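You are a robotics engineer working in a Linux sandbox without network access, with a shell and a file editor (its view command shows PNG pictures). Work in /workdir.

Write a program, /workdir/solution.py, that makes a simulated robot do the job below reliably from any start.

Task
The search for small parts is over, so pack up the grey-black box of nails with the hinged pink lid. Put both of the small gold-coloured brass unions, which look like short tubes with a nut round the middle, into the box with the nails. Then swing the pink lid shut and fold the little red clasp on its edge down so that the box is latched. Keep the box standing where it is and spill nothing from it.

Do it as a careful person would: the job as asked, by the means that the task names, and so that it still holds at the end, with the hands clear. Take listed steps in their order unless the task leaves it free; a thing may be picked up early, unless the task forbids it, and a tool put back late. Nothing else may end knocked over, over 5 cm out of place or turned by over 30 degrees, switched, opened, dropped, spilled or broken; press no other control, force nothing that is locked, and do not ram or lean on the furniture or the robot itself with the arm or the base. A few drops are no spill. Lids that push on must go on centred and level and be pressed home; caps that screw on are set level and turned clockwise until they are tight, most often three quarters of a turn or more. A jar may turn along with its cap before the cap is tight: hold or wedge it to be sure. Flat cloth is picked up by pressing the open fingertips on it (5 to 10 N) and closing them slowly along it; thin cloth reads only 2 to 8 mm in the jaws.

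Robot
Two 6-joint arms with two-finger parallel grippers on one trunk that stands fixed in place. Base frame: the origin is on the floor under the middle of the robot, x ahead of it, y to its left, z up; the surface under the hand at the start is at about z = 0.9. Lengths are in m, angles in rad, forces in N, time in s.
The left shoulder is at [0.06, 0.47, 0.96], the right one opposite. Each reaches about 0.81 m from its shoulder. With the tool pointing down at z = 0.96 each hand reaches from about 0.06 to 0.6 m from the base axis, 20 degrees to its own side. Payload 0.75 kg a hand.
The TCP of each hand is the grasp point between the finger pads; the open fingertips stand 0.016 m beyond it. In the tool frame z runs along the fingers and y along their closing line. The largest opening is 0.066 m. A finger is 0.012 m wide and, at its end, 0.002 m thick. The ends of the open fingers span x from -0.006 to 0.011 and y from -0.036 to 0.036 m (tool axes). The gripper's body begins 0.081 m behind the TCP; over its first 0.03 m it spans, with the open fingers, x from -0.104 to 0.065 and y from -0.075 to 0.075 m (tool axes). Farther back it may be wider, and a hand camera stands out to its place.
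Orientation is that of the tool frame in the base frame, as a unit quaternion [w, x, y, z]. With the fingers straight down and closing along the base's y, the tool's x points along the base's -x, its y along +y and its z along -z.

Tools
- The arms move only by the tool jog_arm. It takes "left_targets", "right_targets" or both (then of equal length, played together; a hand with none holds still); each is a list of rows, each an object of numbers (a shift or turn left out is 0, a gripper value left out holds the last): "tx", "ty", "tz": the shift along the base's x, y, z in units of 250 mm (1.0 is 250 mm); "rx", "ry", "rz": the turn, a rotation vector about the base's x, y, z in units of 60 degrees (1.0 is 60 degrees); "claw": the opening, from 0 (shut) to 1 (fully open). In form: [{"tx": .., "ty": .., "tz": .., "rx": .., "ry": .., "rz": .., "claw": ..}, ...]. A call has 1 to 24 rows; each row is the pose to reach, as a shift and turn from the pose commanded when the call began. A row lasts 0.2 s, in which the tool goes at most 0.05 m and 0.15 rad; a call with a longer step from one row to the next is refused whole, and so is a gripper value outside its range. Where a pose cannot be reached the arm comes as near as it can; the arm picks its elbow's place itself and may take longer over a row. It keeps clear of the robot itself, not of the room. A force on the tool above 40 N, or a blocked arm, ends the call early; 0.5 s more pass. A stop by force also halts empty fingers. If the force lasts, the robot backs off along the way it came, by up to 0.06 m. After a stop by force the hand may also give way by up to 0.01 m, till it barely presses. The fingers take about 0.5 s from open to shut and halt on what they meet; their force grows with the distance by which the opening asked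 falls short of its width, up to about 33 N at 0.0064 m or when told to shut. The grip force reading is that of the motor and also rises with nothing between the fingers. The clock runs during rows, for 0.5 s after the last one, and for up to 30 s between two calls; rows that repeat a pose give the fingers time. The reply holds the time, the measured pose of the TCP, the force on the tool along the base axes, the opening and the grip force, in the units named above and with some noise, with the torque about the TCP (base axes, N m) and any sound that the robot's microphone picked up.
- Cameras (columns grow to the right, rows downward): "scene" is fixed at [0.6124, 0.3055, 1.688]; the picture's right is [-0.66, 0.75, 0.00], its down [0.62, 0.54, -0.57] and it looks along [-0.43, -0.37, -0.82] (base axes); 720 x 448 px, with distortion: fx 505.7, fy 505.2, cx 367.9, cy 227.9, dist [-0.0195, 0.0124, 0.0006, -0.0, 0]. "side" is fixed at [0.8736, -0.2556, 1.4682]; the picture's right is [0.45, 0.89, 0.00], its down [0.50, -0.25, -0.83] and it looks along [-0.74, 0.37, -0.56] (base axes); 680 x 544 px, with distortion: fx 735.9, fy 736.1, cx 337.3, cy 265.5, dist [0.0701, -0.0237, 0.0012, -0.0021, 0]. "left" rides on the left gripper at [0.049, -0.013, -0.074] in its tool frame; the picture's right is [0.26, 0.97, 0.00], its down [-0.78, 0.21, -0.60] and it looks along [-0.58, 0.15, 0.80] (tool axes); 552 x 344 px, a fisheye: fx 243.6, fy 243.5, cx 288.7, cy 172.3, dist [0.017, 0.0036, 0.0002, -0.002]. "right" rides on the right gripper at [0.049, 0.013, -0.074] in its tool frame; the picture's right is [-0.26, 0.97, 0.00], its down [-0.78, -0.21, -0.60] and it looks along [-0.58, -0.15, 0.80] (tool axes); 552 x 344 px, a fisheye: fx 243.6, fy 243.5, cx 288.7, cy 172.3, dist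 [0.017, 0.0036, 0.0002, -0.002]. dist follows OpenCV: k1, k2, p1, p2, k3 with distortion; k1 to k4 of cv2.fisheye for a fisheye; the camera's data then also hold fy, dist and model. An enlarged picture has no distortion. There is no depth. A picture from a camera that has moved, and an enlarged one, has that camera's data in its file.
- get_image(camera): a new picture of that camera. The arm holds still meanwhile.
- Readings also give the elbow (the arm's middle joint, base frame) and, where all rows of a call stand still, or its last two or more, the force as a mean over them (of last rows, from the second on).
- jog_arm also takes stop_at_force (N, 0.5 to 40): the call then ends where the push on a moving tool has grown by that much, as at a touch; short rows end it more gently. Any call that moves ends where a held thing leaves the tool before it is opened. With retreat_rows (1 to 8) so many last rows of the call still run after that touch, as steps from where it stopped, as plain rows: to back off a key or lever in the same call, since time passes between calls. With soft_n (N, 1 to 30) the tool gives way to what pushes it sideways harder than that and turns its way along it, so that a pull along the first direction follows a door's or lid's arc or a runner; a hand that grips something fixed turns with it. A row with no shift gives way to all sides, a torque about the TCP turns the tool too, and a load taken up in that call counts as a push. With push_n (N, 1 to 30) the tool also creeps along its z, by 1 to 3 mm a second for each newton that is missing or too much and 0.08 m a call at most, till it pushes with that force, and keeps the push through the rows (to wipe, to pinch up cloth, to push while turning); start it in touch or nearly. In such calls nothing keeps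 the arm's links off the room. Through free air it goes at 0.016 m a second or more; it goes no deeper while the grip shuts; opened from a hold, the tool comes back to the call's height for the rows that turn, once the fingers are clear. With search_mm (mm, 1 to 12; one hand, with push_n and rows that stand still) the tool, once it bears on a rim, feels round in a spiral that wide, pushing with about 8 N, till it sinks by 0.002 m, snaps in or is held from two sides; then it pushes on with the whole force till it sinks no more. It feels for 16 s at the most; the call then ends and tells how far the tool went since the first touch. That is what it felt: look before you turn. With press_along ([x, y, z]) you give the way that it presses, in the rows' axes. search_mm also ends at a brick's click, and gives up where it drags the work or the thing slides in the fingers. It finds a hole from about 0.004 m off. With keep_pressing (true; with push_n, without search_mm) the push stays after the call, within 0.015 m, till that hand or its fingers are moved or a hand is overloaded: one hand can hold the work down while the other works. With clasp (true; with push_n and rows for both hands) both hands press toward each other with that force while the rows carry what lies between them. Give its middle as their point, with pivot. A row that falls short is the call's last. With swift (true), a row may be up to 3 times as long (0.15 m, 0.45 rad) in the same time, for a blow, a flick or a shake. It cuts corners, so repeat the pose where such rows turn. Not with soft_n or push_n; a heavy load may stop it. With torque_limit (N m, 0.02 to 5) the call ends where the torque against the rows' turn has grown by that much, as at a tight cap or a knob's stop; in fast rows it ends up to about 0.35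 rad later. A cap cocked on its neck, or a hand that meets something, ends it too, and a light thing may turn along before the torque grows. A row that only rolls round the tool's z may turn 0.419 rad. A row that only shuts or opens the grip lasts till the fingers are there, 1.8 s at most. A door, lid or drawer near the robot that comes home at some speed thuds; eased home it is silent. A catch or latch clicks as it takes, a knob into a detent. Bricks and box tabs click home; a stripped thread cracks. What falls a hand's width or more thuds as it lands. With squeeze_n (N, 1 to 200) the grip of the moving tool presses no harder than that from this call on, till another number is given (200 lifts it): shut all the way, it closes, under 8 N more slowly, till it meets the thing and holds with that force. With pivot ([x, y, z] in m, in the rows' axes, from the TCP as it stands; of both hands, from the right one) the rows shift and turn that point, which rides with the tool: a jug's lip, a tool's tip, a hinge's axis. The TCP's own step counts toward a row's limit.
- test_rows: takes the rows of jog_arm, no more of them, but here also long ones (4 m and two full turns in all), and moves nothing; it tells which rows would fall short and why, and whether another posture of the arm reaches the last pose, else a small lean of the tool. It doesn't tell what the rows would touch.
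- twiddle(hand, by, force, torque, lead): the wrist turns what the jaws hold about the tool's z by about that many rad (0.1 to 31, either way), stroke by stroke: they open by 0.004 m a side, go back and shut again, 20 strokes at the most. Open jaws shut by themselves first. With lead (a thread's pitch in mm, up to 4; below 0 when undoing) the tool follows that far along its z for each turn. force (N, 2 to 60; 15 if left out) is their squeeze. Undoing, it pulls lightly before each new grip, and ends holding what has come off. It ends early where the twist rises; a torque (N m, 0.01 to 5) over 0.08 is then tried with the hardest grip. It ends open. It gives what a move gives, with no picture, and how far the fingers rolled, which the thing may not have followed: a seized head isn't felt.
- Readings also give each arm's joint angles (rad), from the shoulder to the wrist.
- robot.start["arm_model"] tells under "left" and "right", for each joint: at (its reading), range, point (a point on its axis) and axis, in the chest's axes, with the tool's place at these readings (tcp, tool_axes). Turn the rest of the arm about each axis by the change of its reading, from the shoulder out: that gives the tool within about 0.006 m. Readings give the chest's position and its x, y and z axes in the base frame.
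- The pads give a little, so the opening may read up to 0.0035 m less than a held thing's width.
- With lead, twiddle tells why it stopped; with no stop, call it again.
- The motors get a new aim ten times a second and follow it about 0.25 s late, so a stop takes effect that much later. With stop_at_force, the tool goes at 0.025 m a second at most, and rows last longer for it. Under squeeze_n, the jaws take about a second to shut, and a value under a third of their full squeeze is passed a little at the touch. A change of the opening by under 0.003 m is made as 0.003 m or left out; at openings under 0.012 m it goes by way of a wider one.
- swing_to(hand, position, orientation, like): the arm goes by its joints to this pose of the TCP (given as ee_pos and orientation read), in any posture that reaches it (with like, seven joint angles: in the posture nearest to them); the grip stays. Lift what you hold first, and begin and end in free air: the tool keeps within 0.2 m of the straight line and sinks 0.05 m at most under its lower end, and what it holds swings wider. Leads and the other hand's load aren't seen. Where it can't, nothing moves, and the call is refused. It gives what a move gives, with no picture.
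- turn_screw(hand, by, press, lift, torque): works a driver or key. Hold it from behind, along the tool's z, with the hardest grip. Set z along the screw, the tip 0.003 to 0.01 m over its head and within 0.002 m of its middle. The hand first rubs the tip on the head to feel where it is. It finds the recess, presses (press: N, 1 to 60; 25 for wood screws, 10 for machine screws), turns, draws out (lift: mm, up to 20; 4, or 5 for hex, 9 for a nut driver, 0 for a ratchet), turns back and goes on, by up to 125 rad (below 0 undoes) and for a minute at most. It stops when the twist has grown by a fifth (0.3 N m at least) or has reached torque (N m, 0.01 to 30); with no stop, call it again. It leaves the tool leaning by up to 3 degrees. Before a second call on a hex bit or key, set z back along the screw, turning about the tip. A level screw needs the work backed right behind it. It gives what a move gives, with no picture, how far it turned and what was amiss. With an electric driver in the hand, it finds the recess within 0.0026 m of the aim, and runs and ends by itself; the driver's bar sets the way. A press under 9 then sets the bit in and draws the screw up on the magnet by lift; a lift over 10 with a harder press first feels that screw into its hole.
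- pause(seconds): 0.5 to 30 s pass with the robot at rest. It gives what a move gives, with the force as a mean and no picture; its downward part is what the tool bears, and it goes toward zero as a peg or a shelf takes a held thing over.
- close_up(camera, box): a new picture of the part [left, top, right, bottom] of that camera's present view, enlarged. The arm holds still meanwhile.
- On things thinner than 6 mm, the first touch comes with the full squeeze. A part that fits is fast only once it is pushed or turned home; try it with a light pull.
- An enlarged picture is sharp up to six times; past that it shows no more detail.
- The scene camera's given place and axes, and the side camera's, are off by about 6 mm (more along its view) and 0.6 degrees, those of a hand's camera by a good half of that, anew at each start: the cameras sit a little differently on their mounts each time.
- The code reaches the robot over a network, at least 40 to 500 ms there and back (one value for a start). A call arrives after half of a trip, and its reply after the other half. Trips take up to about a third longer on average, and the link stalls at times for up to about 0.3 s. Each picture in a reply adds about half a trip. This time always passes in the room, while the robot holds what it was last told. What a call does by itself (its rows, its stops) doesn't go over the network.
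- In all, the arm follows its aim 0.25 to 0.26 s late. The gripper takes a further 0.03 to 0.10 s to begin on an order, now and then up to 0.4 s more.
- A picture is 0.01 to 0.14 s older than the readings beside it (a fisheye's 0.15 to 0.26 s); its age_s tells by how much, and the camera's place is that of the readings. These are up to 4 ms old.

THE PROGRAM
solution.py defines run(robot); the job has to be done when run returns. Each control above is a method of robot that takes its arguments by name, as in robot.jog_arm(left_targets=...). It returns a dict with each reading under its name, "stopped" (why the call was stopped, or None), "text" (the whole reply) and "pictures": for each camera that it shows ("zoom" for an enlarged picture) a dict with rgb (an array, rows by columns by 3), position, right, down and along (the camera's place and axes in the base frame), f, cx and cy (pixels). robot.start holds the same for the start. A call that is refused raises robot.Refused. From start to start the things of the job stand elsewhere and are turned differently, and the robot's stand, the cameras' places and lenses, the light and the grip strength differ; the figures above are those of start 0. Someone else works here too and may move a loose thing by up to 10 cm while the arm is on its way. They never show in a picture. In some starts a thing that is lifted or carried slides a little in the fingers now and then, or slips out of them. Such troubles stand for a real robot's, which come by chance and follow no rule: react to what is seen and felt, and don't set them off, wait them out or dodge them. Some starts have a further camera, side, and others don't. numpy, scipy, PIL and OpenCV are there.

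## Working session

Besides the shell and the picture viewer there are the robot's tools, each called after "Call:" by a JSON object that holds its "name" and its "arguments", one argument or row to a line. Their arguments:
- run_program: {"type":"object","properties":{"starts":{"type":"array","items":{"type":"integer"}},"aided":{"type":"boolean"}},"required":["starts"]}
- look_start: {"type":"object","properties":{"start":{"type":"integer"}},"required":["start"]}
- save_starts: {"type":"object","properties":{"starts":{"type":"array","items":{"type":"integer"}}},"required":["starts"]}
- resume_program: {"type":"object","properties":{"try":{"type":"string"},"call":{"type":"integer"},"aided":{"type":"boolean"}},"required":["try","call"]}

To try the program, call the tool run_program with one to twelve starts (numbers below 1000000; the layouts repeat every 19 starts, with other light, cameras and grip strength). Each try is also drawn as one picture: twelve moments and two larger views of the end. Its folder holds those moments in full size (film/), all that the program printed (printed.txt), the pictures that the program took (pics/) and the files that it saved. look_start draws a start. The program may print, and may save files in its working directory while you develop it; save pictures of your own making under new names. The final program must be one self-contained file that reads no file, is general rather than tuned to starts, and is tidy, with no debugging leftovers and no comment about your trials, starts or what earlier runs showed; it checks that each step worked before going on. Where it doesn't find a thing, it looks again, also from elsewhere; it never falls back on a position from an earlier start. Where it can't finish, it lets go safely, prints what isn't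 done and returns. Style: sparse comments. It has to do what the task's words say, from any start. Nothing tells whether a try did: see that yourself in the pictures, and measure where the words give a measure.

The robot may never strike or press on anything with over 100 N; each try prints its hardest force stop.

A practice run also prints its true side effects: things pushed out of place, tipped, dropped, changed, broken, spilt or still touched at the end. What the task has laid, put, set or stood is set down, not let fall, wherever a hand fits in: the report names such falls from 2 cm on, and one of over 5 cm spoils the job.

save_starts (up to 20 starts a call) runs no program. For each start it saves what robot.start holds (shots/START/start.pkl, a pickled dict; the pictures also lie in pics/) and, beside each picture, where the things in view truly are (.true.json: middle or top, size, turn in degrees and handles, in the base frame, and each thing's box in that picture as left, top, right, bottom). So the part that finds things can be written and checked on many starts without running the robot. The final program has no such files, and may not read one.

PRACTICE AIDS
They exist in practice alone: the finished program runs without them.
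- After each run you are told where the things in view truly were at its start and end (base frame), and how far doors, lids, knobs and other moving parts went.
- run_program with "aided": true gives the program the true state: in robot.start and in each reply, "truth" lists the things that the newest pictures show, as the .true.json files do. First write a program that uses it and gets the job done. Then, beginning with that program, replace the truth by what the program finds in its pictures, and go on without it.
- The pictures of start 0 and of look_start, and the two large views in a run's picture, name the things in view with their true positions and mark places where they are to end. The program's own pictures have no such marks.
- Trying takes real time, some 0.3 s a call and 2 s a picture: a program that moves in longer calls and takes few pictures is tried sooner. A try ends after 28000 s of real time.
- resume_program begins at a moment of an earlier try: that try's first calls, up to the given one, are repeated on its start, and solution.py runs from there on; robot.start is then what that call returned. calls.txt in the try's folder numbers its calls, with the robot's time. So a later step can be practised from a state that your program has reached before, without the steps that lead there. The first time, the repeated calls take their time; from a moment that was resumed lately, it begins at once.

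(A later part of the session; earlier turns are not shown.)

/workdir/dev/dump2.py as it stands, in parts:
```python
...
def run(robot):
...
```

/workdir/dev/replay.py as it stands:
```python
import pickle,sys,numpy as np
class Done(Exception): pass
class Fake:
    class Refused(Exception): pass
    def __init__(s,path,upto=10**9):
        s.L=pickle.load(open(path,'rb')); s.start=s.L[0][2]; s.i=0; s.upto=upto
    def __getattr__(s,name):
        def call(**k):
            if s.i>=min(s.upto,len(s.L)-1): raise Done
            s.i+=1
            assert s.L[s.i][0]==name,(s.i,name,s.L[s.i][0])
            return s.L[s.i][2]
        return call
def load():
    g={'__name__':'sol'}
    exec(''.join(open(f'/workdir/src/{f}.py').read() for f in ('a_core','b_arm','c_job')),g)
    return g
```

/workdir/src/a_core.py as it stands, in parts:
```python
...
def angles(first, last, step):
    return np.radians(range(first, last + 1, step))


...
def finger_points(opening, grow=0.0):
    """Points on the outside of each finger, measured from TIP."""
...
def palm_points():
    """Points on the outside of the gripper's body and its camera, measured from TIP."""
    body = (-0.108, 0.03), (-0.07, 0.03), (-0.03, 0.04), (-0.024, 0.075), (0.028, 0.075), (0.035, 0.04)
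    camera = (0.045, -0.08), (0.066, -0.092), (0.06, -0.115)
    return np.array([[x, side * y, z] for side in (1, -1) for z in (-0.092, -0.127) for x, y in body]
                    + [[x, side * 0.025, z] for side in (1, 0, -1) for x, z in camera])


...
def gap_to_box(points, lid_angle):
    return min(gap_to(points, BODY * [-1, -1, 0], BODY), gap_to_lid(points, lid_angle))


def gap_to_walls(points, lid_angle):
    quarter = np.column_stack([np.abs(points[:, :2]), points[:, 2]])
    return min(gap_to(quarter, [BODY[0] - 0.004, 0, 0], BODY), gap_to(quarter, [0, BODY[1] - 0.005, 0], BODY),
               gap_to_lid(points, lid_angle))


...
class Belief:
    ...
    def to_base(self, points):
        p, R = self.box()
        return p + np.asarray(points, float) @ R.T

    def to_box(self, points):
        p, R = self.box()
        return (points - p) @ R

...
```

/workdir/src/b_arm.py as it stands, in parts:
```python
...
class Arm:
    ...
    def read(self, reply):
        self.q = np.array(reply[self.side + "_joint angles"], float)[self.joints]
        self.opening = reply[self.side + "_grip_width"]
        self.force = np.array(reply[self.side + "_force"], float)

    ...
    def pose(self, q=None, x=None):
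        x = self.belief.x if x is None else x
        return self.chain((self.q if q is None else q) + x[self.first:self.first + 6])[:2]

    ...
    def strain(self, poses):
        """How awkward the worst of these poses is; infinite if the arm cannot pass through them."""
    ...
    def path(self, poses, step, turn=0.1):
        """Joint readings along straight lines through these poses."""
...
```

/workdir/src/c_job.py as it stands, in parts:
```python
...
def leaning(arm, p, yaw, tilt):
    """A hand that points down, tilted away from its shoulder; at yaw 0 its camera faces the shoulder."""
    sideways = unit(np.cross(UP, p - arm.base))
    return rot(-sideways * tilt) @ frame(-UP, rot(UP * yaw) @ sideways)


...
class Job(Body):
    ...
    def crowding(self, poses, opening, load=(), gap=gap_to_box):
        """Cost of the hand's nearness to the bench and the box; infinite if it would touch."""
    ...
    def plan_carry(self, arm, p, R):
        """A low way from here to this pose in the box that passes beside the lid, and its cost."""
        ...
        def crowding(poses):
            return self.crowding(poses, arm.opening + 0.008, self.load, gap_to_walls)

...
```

```bash
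cd /workdir && cat > dev/why.py <<'E'
import sys; sys.path.insert(0,'dev')
from replay import *
g=load(); globals().update(g)
np.set_printoptions(suppress=True,precision=4,linewidth=200)
old=Job.plan_drop
def new(self,arm):
    way=old(self,arm)
    p,Q=way[-1]; L=self.belief.to_box(p+self.load@Q.T)
    print(arm.side,'chosen',(L.mean(0)*1e3).round(),'inside',[(self.belief.to_box(q)*1e3).round() for q in self.inside],'load',(self.load.mean(0)*1e3).round(1),'op',arm.opening)
    if arm.side=='right':
        points = np.vstack([*finger_points(arm.opening + 0.006), self.load]); R0=arm.pose()[1]
        for inset in (0,0.002,0.004,0.006,0.009,0.014):
            p = self.belief.to_base([PLACES[0][0] + inset, PLACES[0][1], RELEASE_HEIGHT]); out=[]
            for yaw,tilt in itertools.product(angles(-150,150,15),angles(0,20,5)):
                R=leaning(arm,p,yaw,tilt); middle=R@self.load.mean(0); height=middle[2]-(points@R[2]).min(); pose=p+height*UP-middle,R
                c=200*height+tilt**2+0.3*np.linalg.norm(R-R0)+200*inset
                cr=self.crowding([pose],arm.opening+.008,self.load,gap_to_walls); st=arm.strain([pose])
                if cr<np.inf: out.append((round(c+cr+min(st,9),2),round(np.degrees(yaw)),round(np.degrees(tilt)),round(c,2),round(cr,2),round(st,2),pose))
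            out.sort(key=lambda o:o[0])
            print('  inset',inset,[(*map(float,o[:6]),round(float(self.plan_carry(arm,*o[6])[1]),2)) for o in out[:3]])
    return way
Job.plan_drop=new
for r in sys.argv[1:]:
    print(r)
    try: run(Fake(f'runs/{r}/log.pkl',72))
    except (Done,AssertionError) as e: print('end',e)
E
ls runs/054_start116 | head; python3 dev/why.py 054_start116 054_start121 054_start115
```

```text
calls.txt
film
film.png
log.pkl
pics
printed.txt
solution.py
state_latch_89.pkl
state_shut_lid_69.pkl
054_start116
left chosen [-22. -35.  22.] inside [] load [ 0.1 -0.  -4.9] op 0.0128
right chosen [-12. -72.  18.] inside [array([-23., -33.,  18.])] load [-0. -0. -6.] op 0.0128
  inset 0 []
  inset 0.002 []
  inset 0.004 []
  inset 0.006 []
  inset 0.009 []
  inset 0.014 [(5.41, 15.0, 0.0, 4.47, 0.9, 0.04, 0.95), (5.43, 0.0, 0.0, 4.38, 1.04, 0.01, 1.09), (5.44, 30.0, 0.0, 4.56, 0.81, 0.06, 0.88)]
end 
054_start121
left chosen [-22. -35.  21.] inside [] load [-0.  -0.  -4.6] op 0.0113
right chosen [-12. -72.  18.] inside [array([-21., -29.,  18.])] load [ 0.  0. -6.] op 0.013
  inset 0 []
  inset 0.002 []
  inset 0.004 []
  inset 0.006 []
  inset 0.009 []
  inset 0.014 [(4.96, 0.0, 0.0, 4.06, 0.9, 0.0, 0.95), (5.02, 30.0, 0.0, 4.16, 0.81, 0.05, 0.86), (5.03, 15.0, 0.0, 4.05, 0.96, 0.03, 1.01)]
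end 
054_start115
right chosen [-22. -35.  18.] inside [] load [-0.  0. -6.] op 0.0128
  inset 0 []
  inset 0.002 []
  inset 0.004 []
  inset 0.006 []
  inset 0.009 []
  inset 0.014 [(5.42, 15.0, 0.0, 4.49, 0.9, 0.03, 0.98), (5.45, 0.0, 0.0, 4.4, 1.04, 0.0, 1.12), (5.45, 30.0, 0.0, 4.58, 0.81, 0.06, 0.89)]
left chosen [-22. -72.  23.] inside [array([-25., -37.,  18.])] load [ 0.1 -0.  -5.6] op 0.0128
end 
```

```bash
cd /workdir && cat > dev/why2.py <<'E'
import sys; sys.path.insert(0,'dev')
from replay import *
g=load(); globals().update(g)
np.set_printoptions(suppress=True,precision=4,linewidth=200)
old=Job.plan_drop
def new(self,arm):
    if arm.side=='right':
        print('box',self.belief.x[24:28]); print((self.load*1e3).round(1)[[0,6]])
        points = np.vstack([*finger_points(arm.opening + 0.006), self.load]); R0=arm.pose()[1]
        for inset in (0.004,0.009):
            p = self.belief.to_base([PLACES[0][0] + inset, PLACES[0][1], RELEASE_HEIGHT]); out=[]
            for yaw,tilt in itertools.product(angles(-90,30,15),angles(0,0,5)):
                R=leaning(arm,p,yaw,tilt); middle=R@self.load.mean(0); height=middle[2]-(points@R[2]).min(); pose=p+height*UP-middle,R
                tb=lambda P:self.belief.to_box(pose[0]+P@R.T)
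                print(inset,round(np.degrees(yaw)),'fing %.1f load %.1f palm %.1f'%(1e3*gap_to_walls(tb(np.vstack(finger_points(arm.opening+.008))),self.lid_angle),1e3*gap_to_walls(tb(self.load),self.lid_angle),1e3*gap_to_box(tb(palm_points()),self.lid_angle)),arm.strain([pose]),(self.belief.to_box(pose[0])*1e3).round(1))
        raise Done
    return old(self,arm)
Job.plan_drop=new
for r in sys.argv[1:]:
    print(r)
    try: run(Fake(f'runs/{r}/log.pkl',72))
    except (Done,AssertionError) as e: print('end',e)
E
python3 dev/why2.py 054_start115
```

```text
054_start115
box [ 0.3593 -0.0282  0.9018  0.0004]
[[-13.    0.4  -6. ]
 [  3.    0.3  -6. ]]
0.004 -90 fing 0.5 load 8.0 palm 58.5 0.15227476751615196 [-22.  -72.   12.5]
0.004 -75 fing 0.7 load 6.4 palm 57.9 0.12612367708880212 [-22.  -72.   12.5]
0.004 -60 fing 2.4 load 5.7 palm 58.1 0.10003151696721435 [-22.  -72.   12.5]
0.004 -45 fing 2.8 load 5.8 palm 58.0 0.07399200023574552 [-22.  -72.   12.5]
0.004 -30 fing 1.5 load 6.8 palm 58.0 0.04799544350062371 [-22.  -72.   12.5]
0.004 -15 fing 0.5 load 8.6 palm 59.8 0.022029453133988144 [-22.  -72.   12.5]
0.004 0 fing -1.1 load 9.7 palm 58.9 0.003920260187224889 [-22.  -72.   12.5]
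0.004 15 fing -1.6 load 10.9 palm 59.6 0.029868985110096703 [-22.  -72.   12.5]
0.004 30 fing -0.8 load 12.6 palm 60.0 0.0558320724883433 [-22.  -72.   12.5]
0.009 -90 fing 0.6 load 13.0 palm 58.5 0.1522809607802949 [-17.  -72.   12.5]
0.009 -75 fing 0.7 load 11.4 palm 56.8 0.12612965740405696 [-17.  -72.   12.5]
0.009 -60 fing 2.4 load 10.7 palm 56.8 0.10003688061381295 [-17.  -72.   12.5]
0.009 -45 fing 2.8 load 10.8 palm 56.8 0.07399638945620986 [-17.  -72.   12.5]
0.009 -30 fing 1.9 load 11.8 palm 56.8 0.04799856851138076 [-17.  -72.   12.5]
0.009 -15 fing 2.6 load 13.6 palm 58.5 0.022031109058335344 [-17.  -72.   12.5]
0.009 0 fing 0.8 load 14.6 palm 58.7 0.003920181857834937 [-17.  -72.   12.5]
0.009 15 fing 0.5 load 13.3 palm 59.5 0.02987049061592391 [-17.  -72.   12.5]
0.009 30 fing 1.0 load 12.6 palm 59.6 0.055835065460736515 [-17.  -72.   12.5]
end 
```

```bash
cd /workdir && sed -i 's/^PLACES = .*/PLACES = [(-0.026, -0.07, 0), (-0.026, -0.037, 0), (-0.026, 0.03, 8), (-0.026, 0.07, 10)]/' src/a_core.py && cat src/a_core.py src/b_arm.py src/c_job.py > solution.py && python3 -m pyflakes solution.py 2>&1 | head; awk 'length>120' solution.py; python3 - <<'E'
import ast,re
src=open('/workdir/solution.py').read(); t=ast.parse(src)
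names=set()
for n in ast.walk(t):
    if isinstance(n,(ast.FunctionDef,ast.ClassDef)): names.add(n.name)
    if isinstance(n,ast.Name) and isinstance(n.ctx,ast.Store): names.add(n.id)
    if isinstance(n,ast.Attribute) and isinstance(n.ctx,ast.Store): names.add(n.attr)
    if isinstance(n,ast.arg): names.add(n.arg)
    if isinstance(n,ast.alias): names.add(n.asname or n.name)
for n in sorted(names):
    if len(re.findall(r'\b'+re.escape(n)+r'\b',src))<2: print('unused',n)
E
wc solution.py
```

```text
python3.13: No module named pyflakes
unused run
 1217  7035 56934 solution.py
```

Call:
{"name": "run_program", "arguments": {
  "starts": [1000,1001,1002,1003,1004,1005]
}}

```text
start 1000: the program ran to its end; ended at 233 s after 110 calls; force stops 0; side effects: none; picture: runs/056_start1000/film.png
truly, at the start (base frame, m): brass union middle [0.276, 0.006, 0.906], turned 150.0 degrees; nail box middle [0.358, -0.08, 0.917], turned -90.0 degrees; brass union middle [0.407, -0.321, 0.906], turned 112.0 degrees; nail box lid middle [0.454, -0.08, 0.935], turned to 166.0 degrees (shut 0.0, open 166.0); nail box clasp middle [0.507, -0.08, 0.953], turned to 60.0 degrees (shut 0.0, open 60.0); rusty nail middle [0.357, -0.145, 0.913], turned 116.0 degrees; rusty nail middle [0.343, -0.146, 0.91], turned -120.0 degrees; rusty nail middle [0.341, -0.144, 0.906], turned 91.0 degrees; rusty nail middle [0.375, -0.145, 0.912], turned 96.0 degrees; rusty nail middle [0.364, -0.142, 0.913], turned -69.0 degrees; rusty nail middle [0.332, -0.143, 0.906], turned -87.0 degrees; rusty nail middle [0.383, -0.146, 0.913], turned -130.0 degrees; rusty nail middle [0.361, -0.141, 0.91], turned -104.0 degrees; rusty nail middle [0.355, -0.136, 0.909], turned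 67.0 degrees; rusty nail middle [0.361, -0.142, 0.906], turned 95.0 degrees; rusty nail middle [0.351, -0.14, 0.906], turned -84.0 degrees
truly, at the end (base frame, m): brass union middle [0.337, -0.113, 0.914], turned 147.0 degrees; nail box middle [0.363, -0.08, 0.917], turned -91.0 degrees; brass union middle [0.341, -0.148, 0.917], turned 5.0 degrees; nail box lid middle [0.364, -0.081, 0.946], turned to -0.0 degrees (shut 0.0, open 166.0); nail box clasp middle [0.316, -0.08, 0.933], turned to -0.0 degrees (shut 0.0, open 60.0); rusty nail middle [0.36, -0.146, 0.912], turned 116.0 degrees; rusty nail middle [0.346, -0.146, 0.909], turned -121.0 degrees; rusty nail middle [0.344, -0.144, 0.906], turned 90.0 degrees; rusty nail middle [0.335, -0.143, 0.906], turned -88.0 degrees; rusty nail middle [0.377, -0.146, 0.912], turned 96.0 degrees; rusty nail middle [0.367, -0.143, 0.912], turned -68.0 degrees; vice jaw middle [0.234, -0.7, 0.97], slid to 0.0 (shut 0.0, open 0.08); rusty nail middle [0.364, -0.142, 0.909], turned -107.0 degrees; rusty nail middle [0.358, -0.136, 0.909], turned 67.0 degrees; rusty nail middle [0.387, -0.148, 0.912], turned -125.0 degrees; rusty nail middle [0.354, -0.141, 0.906], turned -85.0 degrees
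truly, parts that move: nail box lid turns from 0 (shut) to 166 (open) degrees: 166 at the start, -0 to 166 on the way, -0 at the end; nail box clasp turns from 0 (shut) to 60 (open) degrees: 60 at the start, -0 to 60 on the way, -0 at the end; vice jaw slides from 0 (shut) to 80 (open) mm: 0 at the start, 0 to 0 on the way, 0 at the end
Both unions are in the box, and the box is shut and latched.

start 1001: the program ran to its end; ended at 263 s after 128 calls; force stops 0; side effects: none; picture: runs/056_start1001/film.png
truly, at the start (base frame, m): brass union middle [0.43, 0.174, 0.906], turned 4.0 degrees; nail box middle [0.359, -0.03, 0.917], turned -90.0 degrees; brass union middle [0.335, -0.252, 0.906], turned -120.0 degrees; nail box lid middle [0.454, -0.03, 0.935], turned to 166.0 degrees (shut 0.0, open 166.0); nail box clasp middle [0.507, -0.03, 0.953], turned to 60.0 degrees (shut 0.0, open 60.0); rusty nail middle [0.339, 0.034, 0.914], turned -65.0 degrees; rusty nail middle [0.343, 0.025, 0.917], turned -128.0 degrees; rusty nail middle [0.328, 0.032, 0.906], turned -88.0 degrees; rusty nail middle [0.357, -0.095, 0.913], turned 116.0 degrees; rusty nail middle [0.343, -0.096, 0.91], turned -120.0 degrees; rusty nail middle [0.359, 0.033, 0.916], turned 45.0 degrees; rusty nail middle [0.338, 0.03, 0.909], turned -124.0 degrees; rusty nail middle [0.332, -0.093, 0.906], turned -87.0 degrees; rusty nail middle [0.341, -0.094, 0.906], turned 91.0 degrees; rusty nail middle [0.352, 0.029, 0.913], turned 120.0 degrees; rusty nail middle [0.364, -0.092, 0.913], turned -69.0 degrees
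truly, at the end (base frame, m): brass union middle [0.337, -0.068, 0.913], turned -1.0 degrees; nail box middle [0.364, -0.031, 0.917], turned -92.0 degrees; brass union middle [0.336, -0.102, 0.915], turned -174.0 degrees; nail box lid middle [0.365, -0.031, 0.946], turned to -0.0 degrees (shut 0.0, open 166.0); nail box clasp middle [0.317, -0.029, 0.933], turned to -0.0 degrees (shut 0.0, open 60.0); vice jaw middle [0.234, -0.65, 0.97], slid to 0.0 (shut 0.0, open 0.08); vice screw bar middle [0.16, -0.65, 0.946], turned to 0.0 degrees (shut 0.0, open 200.0); rusty nail middle [0.36, -0.097, 0.912], turned 115.0 degrees; rusty nail middle [0.346, -0.097, 0.91], turned -120.0 degrees; rusty nail middle [0.337, -0.097, 0.906], turned -92.0 degrees; rusty nail middle [0.345, -0.093, 0.906], turned 90.0 degrees; rusty nail middle [0.378, -0.096, 0.912], turned 95.0 degrees; rusty nail middle [0.367, -0.093, 0.912], turned -69.0 degrees; rusty nail middle [0.365, -0.093, 0.906], turned 93.0 degrees; rusty nail middle [0.387, -0.098, 0.912], turned -128.0 degrees; rusty nail middle [0.364, -0.092, 0.909], turned -107.0 degrees
truly, parts that move: nail box lid turns from 0 (shut) to 166 (open) degrees: 166 at the start, -0 to 166 on the way, -0 at the end; nail box clasp turns from 0 (shut) to 60 (open) degrees: 60 at the start, -0 to 60 on the way, -0 at the end; vice jaw slides from 0 (shut) to 80 (open) mm: 0 at the start, 0 to 0 on the way, 0 at the end; vice screw bar turns from 0 (shut) to 200 (open) degrees: 0 at the start, 0 to 0 on the way, 0 at the end
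Both unions are in the box, and the box is shut and latched.

start 1002: the program ran to its end; ended at 211 s after 114 calls; force stops 0; side effects: none; picture: runs/056_start1002/film.png
truly, at the start (base frame, m): brass union middle [0.444, 0.167, 0.906], turned 166.0 degrees; nail box middle [0.359, -0.03, 0.917], turned -90.0 degrees; brass union middle [0.283, -0.197, 0.906], turned -155.0 degrees; nail box lid middle [0.454, -0.03, 0.935], turned to 166.0 degrees (shut 0.0, open 166.0); nail box clasp middle [0.507, -0.03, 0.953], turned to 60.0 degrees (shut 0.0, open 60.0); rusty nail middle [0.339, 0.034, 0.914], turned -65.0 degrees; rusty nail middle [0.343, 0.025, 0.917], turned -128.0 degrees; rusty nail middle [0.359, 0.033, 0.916], turned 45.0 degrees; rusty nail middle [0.338, 0.03, 0.909], turned -124.0 degrees; rusty nail middle [0.328, 0.032, 0.906], turned -88.0 degrees; rusty nail middle [0.352, 0.03, 0.913], turned 120.0 degrees; rusty nail middle [0.349, 0.029, 0.91], turned 67.0 degrees; rusty nail middle [0.339, 0.03, 0.906], turned 93.0 degrees; rusty nail middle [0.337, -0.079, 0.91], turned -128.0 degrees; rusty nail middle [0.332, -0.093, 0.906], turned -87.0 degrees; rusty nail middle [0.343, -0.096, 0.91], turned -120.0 degrees
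truly, at the end (base frame, m): brass union middle [0.337, -0.066, 0.913], turned 175.0 degrees; nail box middle [0.363, -0.03, 0.917], turned -91.0 degrees; brass union middle [0.335, -0.1, 0.916], turned 179.0 degrees; nail box lid middle [0.364, -0.03, 0.946], turned to -0.0 degrees (shut 0.0, open 166.0); nail box clasp middle [0.317, -0.029, 0.933], turned to -0.0 degrees (shut 0.0, open 60.0); vice jaw middle [0.235, -0.65, 0.97], slid to 0.0 (shut 0.0, open 0.08); vice screw bar middle [0.16, -0.65, 0.946], turned to 0.0 degrees (shut 0.0, open 200.0); rusty nail middle [0.361, -0.096, 0.912], turned 113.0 degrees; rusty nail middle [0.346, -0.095, 0.909], turned -120.0 degrees; rusty nail middle [0.345, -0.093, 0.906], turned 90.0 degrees; rusty nail middle [0.337, -0.094, 0.906], turned -92.0 degrees; rusty nail middle [0.378, -0.096, 0.912], turned 95.0 degrees; rusty nail middle [0.367, -0.091, 0.912], turned -69.0 degrees; rusty nail middle [0.388, -0.098, 0.912], turned -125.0 degrees; rusty nail middle [0.363, -0.091, 0.909], turned -106.0 degrees; rusty nail middle [0.359, -0.086, 0.909], turned 71.0 degrees
truly, parts that move: nail box lid turns from 0 (shut) to 166 (open) degrees: 166 at the start, -0 to 166 on the way, -0 at the end; nail box clasp turns from 0 (shut) to 60 (open) degrees: 60 at the start, -0 to 60 on the way, -0 at the end; vice jaw slides from 0 (shut) to 80 (open) mm: 0 at the start, 0 to 0 on the way, 0 at the end; vice screw bar turns from 0 (shut) to 200 (open) degrees: 0 at the start, 0 to 0 on the way, 0 at the end
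Both unions are in the box, and the box is shut and latched.

start 1003: the program ran to its end; ended at 236 s after 124 calls; force stops 0; side effects: none; picture: runs/056_start1003/film.png
truly, at the start (base frame, m): brass union middle [0.487, 0.133, 0.906], turned -164.0 degrees; nail box middle [0.359, -0.03, 0.917], turned -90.0 degrees; brass union middle [0.506, -0.137, 0.906], turned 111.0 degrees; nail box lid middle [0.454, -0.03, 0.935], turned to 166.0 degrees (shut 0.0, open 166.0); nail box clasp middle [0.507, -0.03, 0.953], turned to 60.0 degrees (shut 0.0, open 60.0); rusty nail middle [0.332, -0.093, 0.906], turned -87.0 degrees; rusty nail middle [0.343, -0.096, 0.91], turned -120.0 degrees; rusty nail middle [0.337, -0.079, 0.91], turned -128.0 degrees; rusty nail middle [0.341, -0.094, 0.906], turned 91.0 degrees; rusty nail middle [0.357, -0.095, 0.913], turned 116.0 degrees; rusty nail middle [0.355, -0.086, 0.909], turned 67.0 degrees; rusty nail middle [0.364, -0.092, 0.913], turned -69.0 degrees; rusty nail middle [0.347, -0.086, 0.906], turned -82.0 degrees; rusty nail middle [0.339, 0.034, 0.914], turned -65.0 degrees; rusty nail middle [0.352, -0.09, 0.906], turned -84.0 degrees; rusty nail middle [0.361, -0.091, 0.91], turned -104.0 degrees
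truly, at the end (base frame, m): brass union middle [0.34, -0.066, 0.914], turned 166.0 degrees; nail box middle [0.363, -0.03, 0.917], turned -91.0 degrees; brass union middle [0.342, -0.104, 0.916], turned -21.0 degrees; nail box lid middle [0.364, -0.03, 0.946], turned to -0.0 degrees (shut 0.0, open 166.0); nail box clasp middle [0.317, -0.03, 0.933], turned to -0.0 degrees (shut 0.0, open 60.0); vice jaw middle [0.234, -0.65, 0.97], slid to 0.0 (shut 0.0, open 0.08); vice screw bar middle [0.16, -0.65, 0.946], turned to 0.0 degrees (shut 0.0, open 200.0); rusty nail middle [0.361, -0.096, 0.912], turned 114.0 degrees; rusty nail middle [0.345, -0.094, 0.906], turned 90.0 degrees; rusty nail middle [0.344, -0.094, 0.909], turned -128.0 degrees; rusty nail middle [0.336, -0.094, 0.906], turned -89.0 degrees; rusty nail middle [0.378, -0.096, 0.912], turned 96.0 degrees; rusty nail middle [0.367, -0.092, 0.912], turned -68.0 degrees; rusty nail middle [0.388, -0.098, 0.912], turned -126.0 degrees; rusty nail middle [0.36, -0.087, 0.909], turned 76.0 degrees; rusty nail middle [0.364, -0.091, 0.909], turned -104.0 degrees
truly, parts that move: nail box lid turns from 0 (shut) to 166 (open) degrees: 166 at the start, -0 to 166 on the way, -0 at the end; nail box clasp turns from 0 (shut) to 60 (open) degrees: 60 at the start, -0 to 60 on the way, -0 at the end; vice jaw slides from 0 (shut) to 80 (open) mm: 0 at the start, 0 to 0 on the way, 0 at the end; vice screw bar turns from 0 (shut) to 200 (open) degrees: 0 at the start, 0 to 0 on the way, 0 at the end; counting scale tare button slides from 0 (shut) to 2 (open) mm: -0 at the start, -0 to -0 on the way, -0 at the end
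Both unions are in the box, and the box is shut and latched.

start 1004: the program ran to its end; ended at 242 s after 121 calls; force stops 0; side effects: none; picture: runs/056_start1004/film.png
truly, at the start (base frame, m): brass union middle [0.445, 0.083, 0.906], turned -166.0 degrees; nail box middle [0.409, -0.08, 0.917], turned -90.0 degrees; brass union middle [0.453, -0.233, 0.906], turned -126.0 degrees; nail box lid middle [0.504, -0.08, 0.935], turned to 166.0 degrees (shut 0.0, open 166.0); nail box clasp middle [0.557, -0.08, 0.953], turned to 60.0 degrees (shut 0.0, open 60.0); rusty nail middle [0.382, -0.143, 0.906], turned -87.0 degrees; rusty nail middle [0.393, -0.146, 0.91], turned -120.0 degrees; rusty nail middle [0.387, -0.129, 0.91], turned -128.0 degrees; rusty nail middle [0.391, -0.144, 0.906], turned 91.0 degrees; rusty nail middle [0.407, -0.145, 0.913], turned 116.0 degrees; rusty nail middle [0.405, -0.136, 0.909], turned 67.0 degrees; rusty nail middle [0.397, -0.136, 0.906], turned -82.0 degrees; rusty nail middle [0.414, -0.142, 0.913], turned -69.0 degrees; rusty nail middle [0.402, -0.14, 0.906], turned -84.0 degrees; rusty nail middle [0.411, -0.141, 0.91], turned -104.0 degrees; rusty nail middle [0.389, -0.016, 0.914], turned -65.0 degrees
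truly, at the end (base frame, m): brass union middle [0.386, -0.118, 0.914], turned 151.0 degrees; nail box middle [0.413, -0.082, 0.917], turned -91.0 degrees; brass union middle [0.391, -0.152, 0.917], turned 177.0 degrees; nail box lid middle [0.414, -0.082, 0.946], turned to -0.0 degrees (shut 0.0, open 166.0); nail box clasp middle [0.366, -0.081, 0.933], turned to -0.0 degrees (shut 0.0, open 60.0); vice jaw middle [0.285, -0.7, 0.97], slid to 0.0 (shut 0.0, open 0.08); vice screw bar middle [0.21, -0.7, 0.946], turned to 0.0 degrees (shut 0.0, open 200.0); rusty nail middle [0.385, -0.145, 0.906], turned -88.0 degrees; rusty nail middle [0.396, -0.147, 0.909], turned -121.0 degrees; rusty nail middle [0.394, -0.145, 0.906], turned 90.0 degrees; rusty nail middle [0.41, -0.147, 0.912], turned 114.0 degrees; rusty nail middle [0.428, -0.147, 0.912], turned 95.0 degrees; rusty nail middle [0.417, -0.143, 0.912], turned -69.0 degrees; rusty nail middle [0.414, -0.144, 0.906], turned 93.0 degrees; rusty nail middle [0.405, -0.142, 0.906], turned -85.0 degrees; rusty nail middle [0.409, -0.138, 0.909], turned 69.0 degrees
truly, parts that move: nail box lid turns from 0 (shut) to 166 (open) degrees: 166 at the start, -0 to 166 on the way, -0 at the end; nail box clasp turns from 0 (shut) to 60 (open) degrees: 60 at the start, -0 to 60 on the way, -0 at the end; vice jaw slides from 0 (shut) to 80 (open) mm: 0 at the start, 0 to 0 on the way, 0 at the end; vice screw bar turns from 0 (shut) to 200 (open) degrees: 0 at the start, 0 to 0 on the way, 0 at the end
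Both unions are in the box, and the box is shut and latched.

start 1005: the program ran to its end; ended at 248 s after 118 calls; force stops 0; side effects: none; picture: runs/056_start1005/film.png
truly, at the start (base frame, m): brass union middle [0.276, 0.191, 0.906], turned 67.0 degrees; nail box middle [0.359, -0.03, 0.917], turned -90.0 degrees; brass union middle [0.381, -0.269, 0.906], turned -112.0 degrees; nail box lid middle [0.454, -0.03, 0.935], turned to 166.0 degrees (shut 0.0, open 166.0); nail box clasp middle [0.507, -0.03, 0.953], turned to 60.0 degrees (shut 0.0, open 60.0); rusty nail middle [0.343, 0.025, 0.917], turned -128.0 degrees; rusty nail middle [0.339, 0.034, 0.914], turned -65.0 degrees; rusty nail middle [0.359, 0.033, 0.916], turned 45.0 degrees; rusty nail middle [0.338, 0.03, 0.909], turned -124.0 degrees; rusty nail middle [0.328, 0.032, 0.906], turned -88.0 degrees; rusty nail middle [0.352, 0.029, 0.913], turned 120.0 degrees; rusty nail middle [0.349, 0.029, 0.91], turned 67.0 degrees; rusty nail middle [0.339, 0.03, 0.906], turned 93.0 degrees; rusty nail middle [0.366, 0.027, 0.913], turned -77.0 degrees; rusty nail middle [0.348, 0.027, 0.906], turned -85.0 degrees; rusty nail middle [0.358, 0.029, 0.909], turned -106.0 degrees
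truly, at the end (base frame, m): brass union middle [0.34, -0.069, 0.914], turned 173.0 degrees; nail box middle [0.362, -0.033, 0.917], turned -92.0 degrees; brass union middle [0.334, -0.103, 0.914], turned -162.0 degrees; nail box lid middle [0.363, -0.033, 0.946], turned to -0.0 degrees (shut 0.0, open 166.0); nail box clasp middle [0.316, -0.031, 0.933], turned to -0.0 degrees (shut 0.0, open 60.0); vice jaw middle [0.234, -0.65, 0.97], slid to 0.0 (shut 0.0, open 0.08); vice screw bar middle [0.16, -0.65, 0.946], turned to 0.0 degrees (shut 0.0, open 200.0); rusty nail middle [0.359, -0.098, 0.912], turned 113.0 degrees; rusty nail middle [0.347, -0.099, 0.91], turned -114.0 degrees; rusty nail middle [0.343, -0.096, 0.906], turned 89.0 degrees; rusty nail middle [0.336, -0.097, 0.906], turned -84.0 degrees; rusty nail middle [0.376, -0.099, 0.912], turned 95.0 degrees; rusty nail middle [0.366, -0.095, 0.912], turned -71.0 degrees; rusty nail middle [0.363, -0.095, 0.906], turned 93.0 degrees; rusty nail middle [0.386, -0.101, 0.912], turned -127.0 degrees; rusty nail middle [0.363, -0.094, 0.909], turned -108.0 degrees
truly, parts that move: nail box lid turns from 0 (shut) to 166 (open) degrees: 166 at the start, -0 to 166 on the way, -0 at the end; nail box clasp turns from 0 (shut) to 60 (open) degrees: 60 at the start, -0 to 60 on the way, -0 at the end; vice jaw slides from 0 (shut) to 80 (open) mm: 0 at the start, 0 to 0 on the way, 0 at the end; vice screw bar turns from 0 (shut) to 200 (open) degrees: 0 at the start, 0 to 0 on the way, 0 at the end
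Both unions are in the box, and the box is shut and latched.
```

View /workdir/runs/056_start1003/film.png

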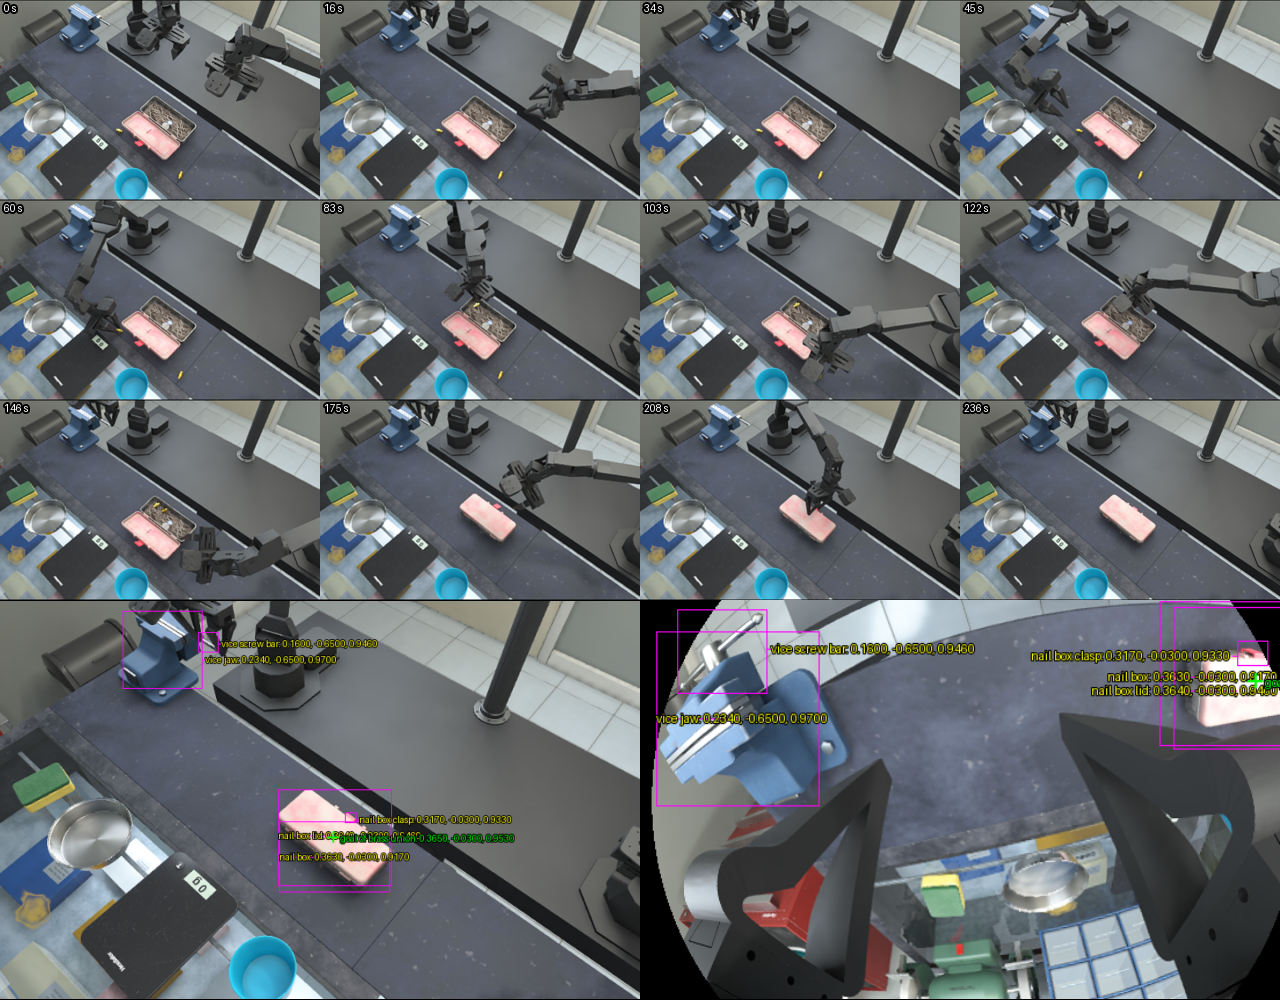

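```bash
cd /workdir && cp solution.py dev/sol_056.py; for d in runs/056_*; do echo $d; cat $d/printed.txt | tail -3; done
```

```text
runs/056_start1000
Both unions are in the box, and the box is shut and latched.
runs/056_start1001
Both unions are in the box, and the box is shut and latched.
runs/056_start1002
Both unions are in the box, and the box is shut and latched.
runs/056_start1003
Both unions are in the box, and the box is shut and latched.
runs/056_start1004
Both unions are in the box, and the box is shut and latched.
runs/056_start1005
Both unions are in the box, and the box is shut and latched.
```

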